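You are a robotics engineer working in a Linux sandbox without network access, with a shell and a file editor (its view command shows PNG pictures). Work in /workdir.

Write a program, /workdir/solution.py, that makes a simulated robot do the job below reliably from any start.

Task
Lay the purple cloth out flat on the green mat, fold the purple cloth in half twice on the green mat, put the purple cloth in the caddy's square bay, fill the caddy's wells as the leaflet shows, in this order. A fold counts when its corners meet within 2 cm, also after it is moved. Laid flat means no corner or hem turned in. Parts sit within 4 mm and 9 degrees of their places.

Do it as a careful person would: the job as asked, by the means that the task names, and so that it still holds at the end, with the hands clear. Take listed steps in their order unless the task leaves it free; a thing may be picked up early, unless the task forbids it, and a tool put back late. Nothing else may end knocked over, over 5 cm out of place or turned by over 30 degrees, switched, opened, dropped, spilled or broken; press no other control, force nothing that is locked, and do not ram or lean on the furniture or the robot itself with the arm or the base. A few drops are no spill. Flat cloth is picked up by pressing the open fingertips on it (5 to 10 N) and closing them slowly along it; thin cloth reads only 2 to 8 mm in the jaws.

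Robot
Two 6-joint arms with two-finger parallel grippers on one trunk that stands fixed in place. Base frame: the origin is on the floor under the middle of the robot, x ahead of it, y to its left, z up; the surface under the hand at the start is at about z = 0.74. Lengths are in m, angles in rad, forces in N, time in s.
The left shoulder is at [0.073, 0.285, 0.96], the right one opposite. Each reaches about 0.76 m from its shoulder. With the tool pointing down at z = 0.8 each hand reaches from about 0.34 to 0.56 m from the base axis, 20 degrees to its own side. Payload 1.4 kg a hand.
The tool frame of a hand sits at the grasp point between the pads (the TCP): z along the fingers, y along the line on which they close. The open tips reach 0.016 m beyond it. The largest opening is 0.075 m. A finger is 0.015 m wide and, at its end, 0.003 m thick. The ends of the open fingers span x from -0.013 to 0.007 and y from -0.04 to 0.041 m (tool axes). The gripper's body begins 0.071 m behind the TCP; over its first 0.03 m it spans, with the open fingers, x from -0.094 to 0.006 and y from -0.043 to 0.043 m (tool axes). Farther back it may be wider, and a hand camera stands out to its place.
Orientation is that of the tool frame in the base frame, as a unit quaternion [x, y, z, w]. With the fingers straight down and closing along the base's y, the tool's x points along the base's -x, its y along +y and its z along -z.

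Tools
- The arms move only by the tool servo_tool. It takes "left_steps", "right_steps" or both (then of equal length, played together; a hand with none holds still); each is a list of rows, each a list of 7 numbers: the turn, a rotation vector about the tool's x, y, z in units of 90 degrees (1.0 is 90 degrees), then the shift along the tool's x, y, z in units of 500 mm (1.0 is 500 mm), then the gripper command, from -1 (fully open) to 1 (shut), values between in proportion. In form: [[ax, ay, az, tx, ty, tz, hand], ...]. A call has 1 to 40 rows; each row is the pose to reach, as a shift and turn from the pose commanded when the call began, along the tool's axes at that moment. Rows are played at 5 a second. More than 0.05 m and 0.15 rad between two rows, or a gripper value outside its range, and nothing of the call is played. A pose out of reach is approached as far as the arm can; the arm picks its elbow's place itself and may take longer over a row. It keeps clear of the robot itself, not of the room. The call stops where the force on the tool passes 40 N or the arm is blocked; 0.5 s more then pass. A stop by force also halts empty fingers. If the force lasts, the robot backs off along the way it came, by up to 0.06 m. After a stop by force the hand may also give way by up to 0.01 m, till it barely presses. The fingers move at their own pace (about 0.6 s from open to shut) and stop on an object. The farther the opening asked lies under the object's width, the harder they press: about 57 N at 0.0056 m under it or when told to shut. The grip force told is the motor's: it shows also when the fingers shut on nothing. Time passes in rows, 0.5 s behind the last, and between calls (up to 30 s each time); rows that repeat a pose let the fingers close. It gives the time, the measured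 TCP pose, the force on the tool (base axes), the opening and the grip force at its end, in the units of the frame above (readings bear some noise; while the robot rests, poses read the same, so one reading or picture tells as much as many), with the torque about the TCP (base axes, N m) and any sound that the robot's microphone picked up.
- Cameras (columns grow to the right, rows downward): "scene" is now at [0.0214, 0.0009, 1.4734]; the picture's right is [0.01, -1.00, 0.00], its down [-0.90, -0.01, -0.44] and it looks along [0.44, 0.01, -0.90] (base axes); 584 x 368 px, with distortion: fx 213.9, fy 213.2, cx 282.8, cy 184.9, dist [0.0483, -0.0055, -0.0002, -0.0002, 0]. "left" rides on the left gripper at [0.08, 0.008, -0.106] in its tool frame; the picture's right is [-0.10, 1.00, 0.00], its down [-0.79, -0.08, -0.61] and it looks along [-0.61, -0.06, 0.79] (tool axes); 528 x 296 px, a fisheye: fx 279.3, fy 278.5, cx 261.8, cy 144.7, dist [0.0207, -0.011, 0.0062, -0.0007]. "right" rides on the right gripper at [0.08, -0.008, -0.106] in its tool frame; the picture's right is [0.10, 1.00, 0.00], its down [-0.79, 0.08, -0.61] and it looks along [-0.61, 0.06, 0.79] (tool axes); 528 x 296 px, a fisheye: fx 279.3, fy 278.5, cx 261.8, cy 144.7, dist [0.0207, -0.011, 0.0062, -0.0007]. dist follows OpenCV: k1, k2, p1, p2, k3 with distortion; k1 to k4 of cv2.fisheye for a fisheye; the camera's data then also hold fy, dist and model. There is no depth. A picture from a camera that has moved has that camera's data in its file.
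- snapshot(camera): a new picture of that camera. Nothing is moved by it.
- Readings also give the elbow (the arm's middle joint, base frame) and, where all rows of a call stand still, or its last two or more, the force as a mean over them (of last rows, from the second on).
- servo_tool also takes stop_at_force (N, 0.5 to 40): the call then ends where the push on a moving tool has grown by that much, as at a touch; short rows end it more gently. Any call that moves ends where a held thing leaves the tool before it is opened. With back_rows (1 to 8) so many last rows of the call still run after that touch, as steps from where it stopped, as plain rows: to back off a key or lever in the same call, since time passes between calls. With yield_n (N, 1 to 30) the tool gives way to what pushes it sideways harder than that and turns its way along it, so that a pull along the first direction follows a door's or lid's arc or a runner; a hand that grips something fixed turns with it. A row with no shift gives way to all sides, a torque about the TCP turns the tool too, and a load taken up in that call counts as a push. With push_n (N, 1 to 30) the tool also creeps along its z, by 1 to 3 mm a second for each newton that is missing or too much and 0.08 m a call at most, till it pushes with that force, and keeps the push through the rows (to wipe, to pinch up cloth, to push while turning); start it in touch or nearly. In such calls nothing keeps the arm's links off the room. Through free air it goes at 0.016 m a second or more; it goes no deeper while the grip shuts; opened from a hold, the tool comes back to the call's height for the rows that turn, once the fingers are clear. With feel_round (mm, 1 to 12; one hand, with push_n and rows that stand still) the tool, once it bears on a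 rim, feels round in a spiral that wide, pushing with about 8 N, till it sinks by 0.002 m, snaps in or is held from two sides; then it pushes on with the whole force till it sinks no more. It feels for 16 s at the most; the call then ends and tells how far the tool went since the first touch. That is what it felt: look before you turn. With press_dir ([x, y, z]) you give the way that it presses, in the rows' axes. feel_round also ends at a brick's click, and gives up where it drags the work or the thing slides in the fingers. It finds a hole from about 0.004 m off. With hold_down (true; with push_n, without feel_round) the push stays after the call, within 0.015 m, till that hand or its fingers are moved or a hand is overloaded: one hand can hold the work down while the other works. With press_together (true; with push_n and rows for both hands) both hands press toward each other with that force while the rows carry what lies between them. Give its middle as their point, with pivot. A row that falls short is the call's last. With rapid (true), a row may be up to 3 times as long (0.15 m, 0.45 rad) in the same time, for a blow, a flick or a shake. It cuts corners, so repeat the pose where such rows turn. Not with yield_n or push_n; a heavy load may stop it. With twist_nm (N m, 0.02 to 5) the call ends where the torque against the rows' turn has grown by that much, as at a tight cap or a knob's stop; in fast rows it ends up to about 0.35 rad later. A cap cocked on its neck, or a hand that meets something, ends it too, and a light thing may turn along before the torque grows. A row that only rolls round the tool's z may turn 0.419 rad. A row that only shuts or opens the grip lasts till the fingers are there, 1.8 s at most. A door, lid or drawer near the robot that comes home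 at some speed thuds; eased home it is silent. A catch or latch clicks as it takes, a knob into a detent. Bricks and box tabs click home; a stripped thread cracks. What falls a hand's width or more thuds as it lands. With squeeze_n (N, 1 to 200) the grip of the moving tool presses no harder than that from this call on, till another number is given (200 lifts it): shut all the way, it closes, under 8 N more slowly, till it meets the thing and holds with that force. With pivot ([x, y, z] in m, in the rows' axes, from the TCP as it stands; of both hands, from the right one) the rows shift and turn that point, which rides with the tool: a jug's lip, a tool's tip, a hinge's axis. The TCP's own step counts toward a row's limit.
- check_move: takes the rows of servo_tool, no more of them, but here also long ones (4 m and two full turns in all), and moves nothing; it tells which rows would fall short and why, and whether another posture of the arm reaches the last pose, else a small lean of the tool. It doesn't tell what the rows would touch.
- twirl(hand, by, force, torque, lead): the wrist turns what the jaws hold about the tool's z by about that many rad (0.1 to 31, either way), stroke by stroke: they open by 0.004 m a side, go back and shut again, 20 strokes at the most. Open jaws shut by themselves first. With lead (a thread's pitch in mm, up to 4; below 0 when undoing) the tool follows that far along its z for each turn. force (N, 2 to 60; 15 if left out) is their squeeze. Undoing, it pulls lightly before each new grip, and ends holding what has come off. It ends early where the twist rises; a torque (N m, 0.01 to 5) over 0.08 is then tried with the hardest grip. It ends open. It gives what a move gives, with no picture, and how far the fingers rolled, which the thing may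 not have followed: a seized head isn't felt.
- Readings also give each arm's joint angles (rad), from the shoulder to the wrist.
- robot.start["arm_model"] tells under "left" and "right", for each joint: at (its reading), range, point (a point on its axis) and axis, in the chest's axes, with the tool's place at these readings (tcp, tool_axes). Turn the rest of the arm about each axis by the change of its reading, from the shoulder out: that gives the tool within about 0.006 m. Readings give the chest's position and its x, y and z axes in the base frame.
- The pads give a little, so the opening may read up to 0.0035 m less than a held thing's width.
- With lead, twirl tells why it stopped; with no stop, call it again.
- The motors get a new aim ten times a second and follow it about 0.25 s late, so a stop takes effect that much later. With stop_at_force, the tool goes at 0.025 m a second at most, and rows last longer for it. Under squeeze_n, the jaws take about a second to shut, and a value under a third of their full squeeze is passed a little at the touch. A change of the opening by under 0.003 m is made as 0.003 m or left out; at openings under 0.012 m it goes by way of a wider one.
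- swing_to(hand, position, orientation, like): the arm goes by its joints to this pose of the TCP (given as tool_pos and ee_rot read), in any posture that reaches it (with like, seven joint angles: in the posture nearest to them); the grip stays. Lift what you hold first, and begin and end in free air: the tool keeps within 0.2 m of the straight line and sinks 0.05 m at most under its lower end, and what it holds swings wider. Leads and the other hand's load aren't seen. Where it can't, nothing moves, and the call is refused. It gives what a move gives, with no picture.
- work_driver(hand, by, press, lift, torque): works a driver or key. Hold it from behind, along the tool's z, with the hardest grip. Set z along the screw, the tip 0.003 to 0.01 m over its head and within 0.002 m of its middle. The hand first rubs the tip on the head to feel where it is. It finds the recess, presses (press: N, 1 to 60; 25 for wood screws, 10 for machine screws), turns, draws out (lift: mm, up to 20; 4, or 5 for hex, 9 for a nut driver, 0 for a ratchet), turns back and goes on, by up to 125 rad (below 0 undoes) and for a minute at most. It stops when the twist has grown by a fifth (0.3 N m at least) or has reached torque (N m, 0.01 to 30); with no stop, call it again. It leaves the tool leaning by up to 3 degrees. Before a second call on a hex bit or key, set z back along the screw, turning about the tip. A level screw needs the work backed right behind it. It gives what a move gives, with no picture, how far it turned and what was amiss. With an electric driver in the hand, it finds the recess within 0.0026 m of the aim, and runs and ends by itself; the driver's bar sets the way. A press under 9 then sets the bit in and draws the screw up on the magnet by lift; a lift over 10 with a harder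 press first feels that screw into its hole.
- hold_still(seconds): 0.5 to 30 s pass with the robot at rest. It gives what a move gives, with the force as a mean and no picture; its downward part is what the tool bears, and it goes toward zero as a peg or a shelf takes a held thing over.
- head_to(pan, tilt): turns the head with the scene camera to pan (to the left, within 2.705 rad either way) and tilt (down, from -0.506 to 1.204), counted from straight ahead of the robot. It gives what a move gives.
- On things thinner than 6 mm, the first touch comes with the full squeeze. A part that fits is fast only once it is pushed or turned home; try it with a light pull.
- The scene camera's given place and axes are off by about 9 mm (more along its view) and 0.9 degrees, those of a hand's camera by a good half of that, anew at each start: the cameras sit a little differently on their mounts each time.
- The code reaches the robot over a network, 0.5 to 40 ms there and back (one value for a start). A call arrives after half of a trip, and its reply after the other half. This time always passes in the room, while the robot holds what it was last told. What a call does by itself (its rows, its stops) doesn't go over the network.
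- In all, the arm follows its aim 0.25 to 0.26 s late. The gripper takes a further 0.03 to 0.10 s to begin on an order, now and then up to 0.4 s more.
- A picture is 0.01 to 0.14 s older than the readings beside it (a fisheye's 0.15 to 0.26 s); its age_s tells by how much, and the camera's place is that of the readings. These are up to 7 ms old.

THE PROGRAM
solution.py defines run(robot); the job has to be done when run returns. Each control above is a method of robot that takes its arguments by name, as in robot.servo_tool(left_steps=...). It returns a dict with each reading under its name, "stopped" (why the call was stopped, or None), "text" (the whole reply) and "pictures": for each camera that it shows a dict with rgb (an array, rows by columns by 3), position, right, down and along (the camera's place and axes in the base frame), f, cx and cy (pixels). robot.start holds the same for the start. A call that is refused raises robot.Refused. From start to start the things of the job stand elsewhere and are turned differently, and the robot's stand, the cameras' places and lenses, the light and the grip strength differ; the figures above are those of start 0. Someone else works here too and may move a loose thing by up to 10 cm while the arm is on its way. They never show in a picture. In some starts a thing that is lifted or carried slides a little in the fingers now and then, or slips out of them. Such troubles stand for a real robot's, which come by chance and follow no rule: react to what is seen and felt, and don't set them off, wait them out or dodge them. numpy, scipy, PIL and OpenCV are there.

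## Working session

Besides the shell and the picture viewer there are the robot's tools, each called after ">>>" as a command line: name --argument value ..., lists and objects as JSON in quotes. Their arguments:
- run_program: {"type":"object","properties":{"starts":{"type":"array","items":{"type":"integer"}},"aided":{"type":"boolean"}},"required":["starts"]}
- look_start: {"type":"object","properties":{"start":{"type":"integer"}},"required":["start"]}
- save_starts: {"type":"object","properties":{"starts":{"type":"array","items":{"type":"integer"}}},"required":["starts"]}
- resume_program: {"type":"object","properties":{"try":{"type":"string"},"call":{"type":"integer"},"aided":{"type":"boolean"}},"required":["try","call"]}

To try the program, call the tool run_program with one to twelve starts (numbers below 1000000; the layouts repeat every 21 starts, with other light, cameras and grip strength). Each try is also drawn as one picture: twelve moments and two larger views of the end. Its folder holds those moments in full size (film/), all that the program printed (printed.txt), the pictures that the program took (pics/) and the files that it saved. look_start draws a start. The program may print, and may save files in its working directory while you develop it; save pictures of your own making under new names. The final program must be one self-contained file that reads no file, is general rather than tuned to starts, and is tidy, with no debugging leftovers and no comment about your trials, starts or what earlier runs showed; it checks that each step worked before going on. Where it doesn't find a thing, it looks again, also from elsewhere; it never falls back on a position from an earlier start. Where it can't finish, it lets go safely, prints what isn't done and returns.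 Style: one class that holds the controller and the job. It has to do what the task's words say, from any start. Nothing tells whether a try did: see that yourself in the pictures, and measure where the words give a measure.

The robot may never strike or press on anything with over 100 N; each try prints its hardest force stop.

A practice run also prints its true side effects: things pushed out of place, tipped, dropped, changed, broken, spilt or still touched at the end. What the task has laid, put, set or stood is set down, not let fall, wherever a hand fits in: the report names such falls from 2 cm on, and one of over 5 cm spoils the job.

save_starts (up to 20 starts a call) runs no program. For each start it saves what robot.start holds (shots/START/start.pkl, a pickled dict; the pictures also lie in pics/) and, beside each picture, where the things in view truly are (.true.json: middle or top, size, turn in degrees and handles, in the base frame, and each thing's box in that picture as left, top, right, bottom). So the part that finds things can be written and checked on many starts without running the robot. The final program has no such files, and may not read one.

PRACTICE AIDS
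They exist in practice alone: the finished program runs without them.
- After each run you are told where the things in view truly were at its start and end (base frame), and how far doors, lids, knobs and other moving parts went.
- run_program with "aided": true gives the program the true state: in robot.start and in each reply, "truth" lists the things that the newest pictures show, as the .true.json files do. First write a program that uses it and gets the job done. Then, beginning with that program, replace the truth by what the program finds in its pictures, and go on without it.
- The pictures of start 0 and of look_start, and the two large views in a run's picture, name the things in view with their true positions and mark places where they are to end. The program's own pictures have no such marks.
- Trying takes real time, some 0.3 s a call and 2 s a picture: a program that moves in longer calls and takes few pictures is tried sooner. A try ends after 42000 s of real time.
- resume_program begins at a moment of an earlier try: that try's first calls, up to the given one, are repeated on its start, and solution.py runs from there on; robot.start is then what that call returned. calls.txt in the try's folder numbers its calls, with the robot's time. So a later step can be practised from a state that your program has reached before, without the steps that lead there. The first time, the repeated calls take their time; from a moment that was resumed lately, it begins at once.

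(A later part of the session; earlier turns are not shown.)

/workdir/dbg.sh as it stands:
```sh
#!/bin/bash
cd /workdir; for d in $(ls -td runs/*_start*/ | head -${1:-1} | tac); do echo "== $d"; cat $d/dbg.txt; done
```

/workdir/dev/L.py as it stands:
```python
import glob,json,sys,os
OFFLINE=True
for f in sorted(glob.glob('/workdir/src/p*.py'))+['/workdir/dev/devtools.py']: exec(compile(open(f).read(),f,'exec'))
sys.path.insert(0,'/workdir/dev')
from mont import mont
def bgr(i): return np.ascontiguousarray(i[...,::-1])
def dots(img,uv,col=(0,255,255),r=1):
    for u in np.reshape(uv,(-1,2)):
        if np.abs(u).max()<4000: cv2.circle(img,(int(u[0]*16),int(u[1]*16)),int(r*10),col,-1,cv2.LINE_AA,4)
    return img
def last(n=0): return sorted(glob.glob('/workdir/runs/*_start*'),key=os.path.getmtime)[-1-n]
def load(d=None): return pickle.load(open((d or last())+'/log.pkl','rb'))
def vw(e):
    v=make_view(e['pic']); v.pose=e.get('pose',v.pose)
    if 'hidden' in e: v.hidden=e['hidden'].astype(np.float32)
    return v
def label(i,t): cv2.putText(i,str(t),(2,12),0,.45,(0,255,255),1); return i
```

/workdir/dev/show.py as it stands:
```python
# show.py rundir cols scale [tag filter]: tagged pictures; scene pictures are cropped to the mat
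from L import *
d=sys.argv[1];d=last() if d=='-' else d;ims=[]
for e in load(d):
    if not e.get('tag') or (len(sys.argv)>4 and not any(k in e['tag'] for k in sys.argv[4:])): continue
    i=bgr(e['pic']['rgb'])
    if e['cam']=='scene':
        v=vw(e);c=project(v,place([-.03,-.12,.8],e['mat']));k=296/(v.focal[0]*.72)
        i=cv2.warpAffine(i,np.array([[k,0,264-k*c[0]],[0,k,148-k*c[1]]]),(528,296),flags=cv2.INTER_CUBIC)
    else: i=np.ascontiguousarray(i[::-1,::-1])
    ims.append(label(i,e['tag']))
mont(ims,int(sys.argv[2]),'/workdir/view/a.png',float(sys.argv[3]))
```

```bash
cd /workdir; ./dbg.sh; cd dev; python3 show.py - 3 1
```

```text
== runs/007_start10/
start corners [[40, -346, 762], [-230, -248, 766], [-173, -256, 748], [117, -254, 743]] open 0.43 top 0.766
axes right lean 0.45 roll -0.97
down right tip [  35.9 -327.6  757. ] w 0.0396 F [1.6, 1.3, 0.0] ff 0.0 aim-read [ -2.6  -3.1 -11.2]
pinched right tip [  68.5 -302.3  745.8] w 0.0068 F [-4.0, -3.0, 7.6] ff 24.7 aim-read [-35.2 -25.6  -1.8]
[('stopped', None), ('t', 75.8)]
lifted right tip [  63.1 -305.9  751.9] w 0.0068 F [4.4, 2.6, 1.0] ff 23.9 aim-read [-30.3 -23.   31.5]
A corners [[68, -326, 779], [-208, -270, 765], [-151, -273, 748], [133, -251, 744]] open 0.4 top 0.779
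axes left lean -0.00 roll 0.25
down left tip [-210.9 -250.9  750.9] w 0.0400 F [0.2, -0.7, 1.2] ff 0.1 aim-read [-3.3  1.7 -4.9]
pinched left tip [-210.6 -251.6  740.1] w 0.0018 F [-1.3, 0.4, 5.2] ff 54.2 aim-read [-3.5  2.5  6. ]
[('stopped', None), ('t', 90.4)]
lifted left tip [-219.1 -246.9  760.6] w 0.0018 F [0.3, 0.1, -1.3] ff 54.0 aim-read [ 4.3 -2.3 24.5]
B corners [[68, -326, 779], [-208, -252, 790], [-154, -266, 751], [133, -251, 744]] open 0.4 top 0.79
MARK pinched call 23 t 92.8
axes right lean 0.35 roll -0.99
axes left lean -0.00 roll 0.29
up0 corners [[26, -343, 828], [-231, -250, 870], [-181, -266, 808], [80, -307, 743]] open 0.35 top 0.87
 left tip [-240.7 -245.6  839.3] w 0.0018 F [1.8, -0.3, -1.3] ff 54.0 aim-read [-1.4  0.4 20.9]
 right tip [  18.3 -324.   802.6] w 0.0066 F [1.6, 1.1, -1.9] ff 22.9 aim-read [-17.5 -10.3  56.7]
axes right lean 0.20 roll 1.77
axes left lean -0.00 roll -0.32
  ! 26 servo_tool None [('right hand out of reach, approached as far as the arm can', "row 3 (row 3: the arm can't take that pose from this posture; short by 0.004 m and 0.105 rad)")]
up1 corners [[23, -343, 857], [-233, -245, 878], [-182, -264, 819], [59, -336, 743]] open 0.31 top 0.878
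 left tip [-243.  -238.1  847.6] w 0.0018 F [-0.4, 0.3, -1.3] ff 54.4 aim-read [0. 0. 0.]
 right tip [  19.4 -326.1  830.7] w 0.0066 F [1.3, 0.1, -1.1] ff 22.9 aim-read [0. 0. 0.]
axes right lean 0.40 roll 1.14
axes left lean 0.25 roll -1.16
up2 corners [[-110, -324, 1060], [-184, -113, 1079], [-177, -207, 1007], [-73, -281, 948]] open 0.19 top 1.081
 left tip [-178.5 -101.3 1047.7] w 0.0018 F [0.6, -2.1, -2.0] ff 53.8 aim-read [-2.3  4.5  2.3]
 right tip [ -98.4 -336.  1036.7] w 0.0066 F [3.8, 4.7, 2.3] ff 22.1 aim-read [-1.3 -7.4 13. ]
axes right lean 0.75 roll 0.61
axes left lean 0.35 roll -1.86
up3 corners [[-153, -220, 1094], [-153, 7, 1111], [-176, -81, 1027], [-118, -163, 984]] open 0.19 top 1.111
 left tip [-142.3   23.  1081.5] w 0.0018 F [-1.7, -1.6, -2.9] ff 54.2 aim-read [ 2.5  6.5 -1.6]
 right tip [-143.7 -224.4 1066.5] w 0.0066 F [3.2, 6.3, 2.8] ff 23.1 aim-read [ 3.1 -6.  13.2]
MARK end call 35 t 103.8
```

View /workdir/view/a.png

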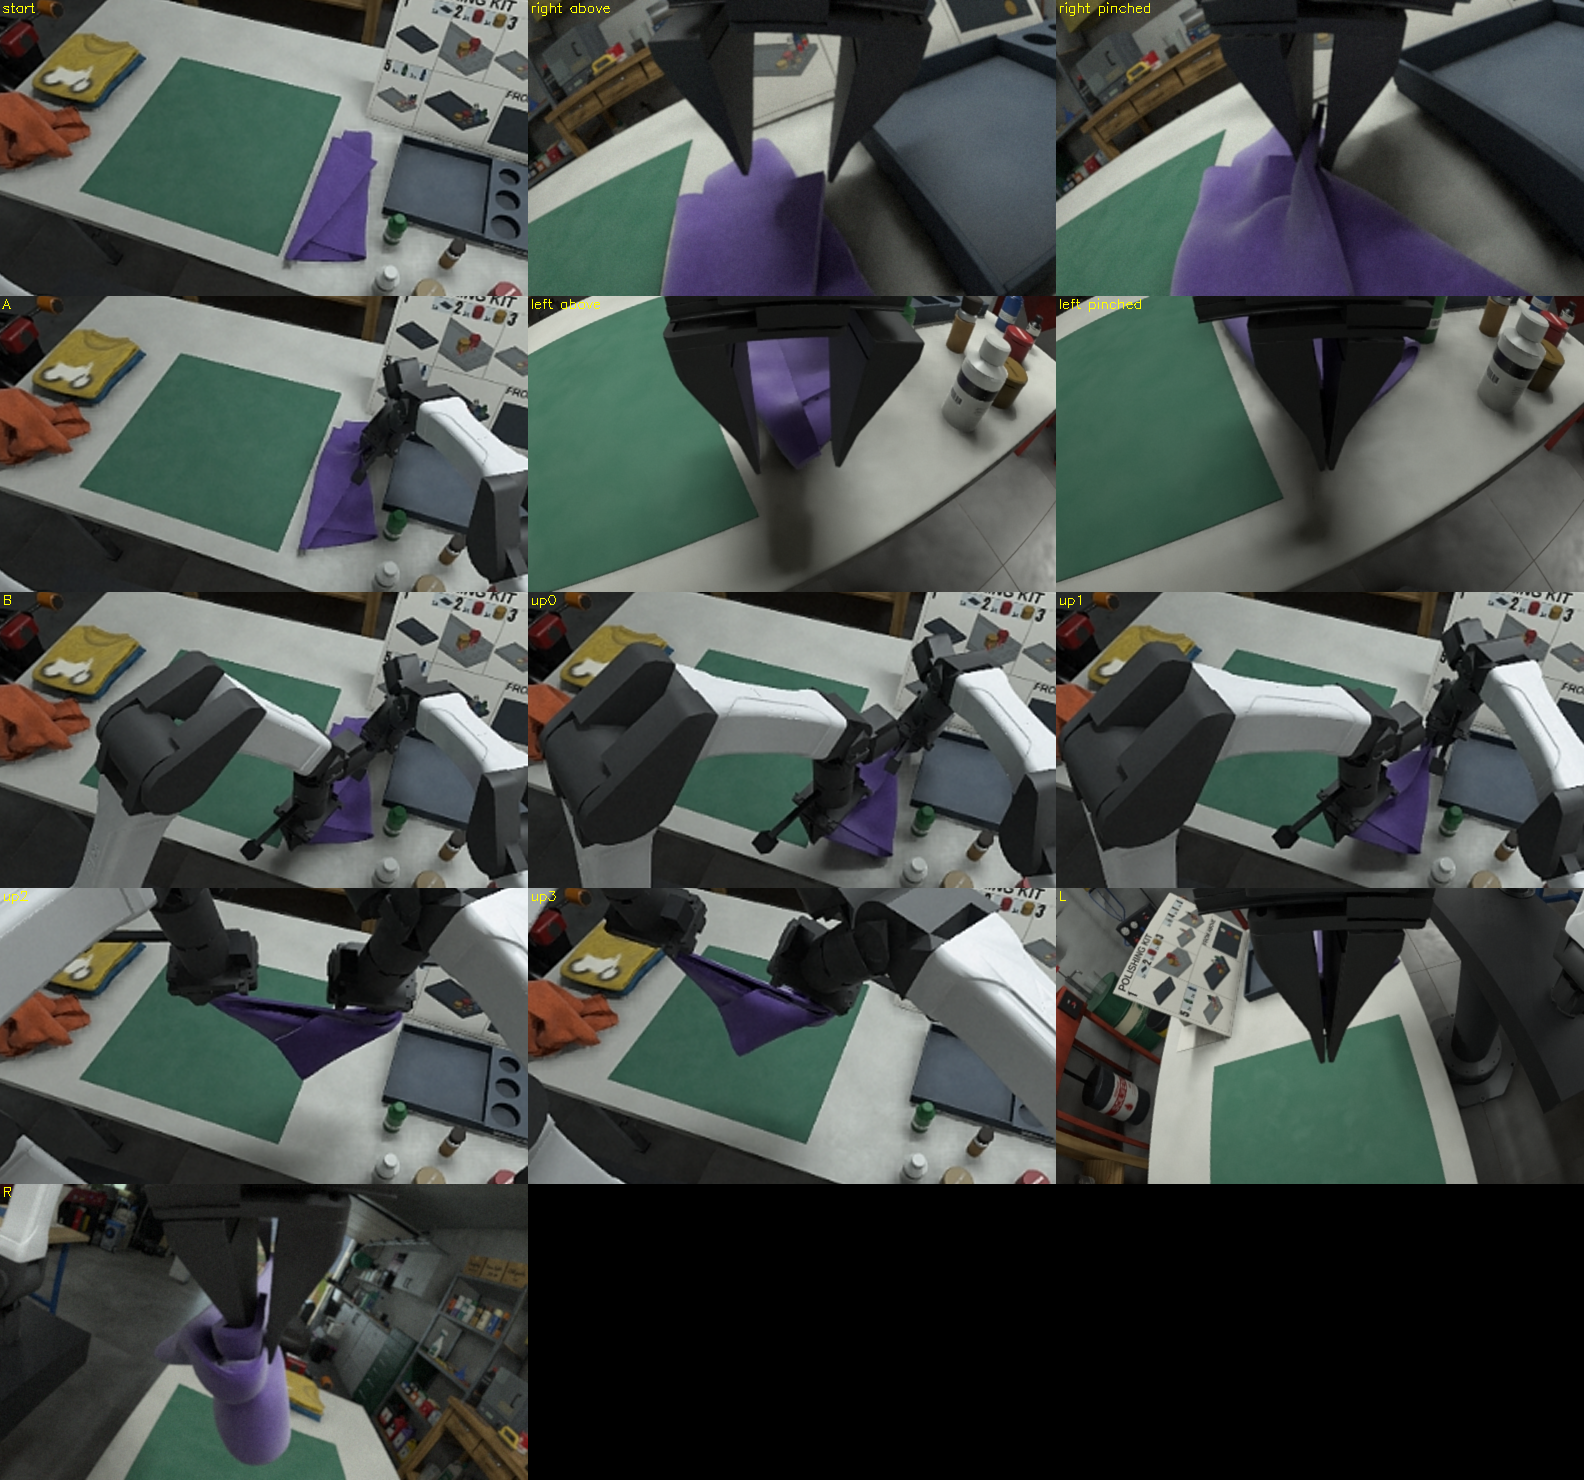

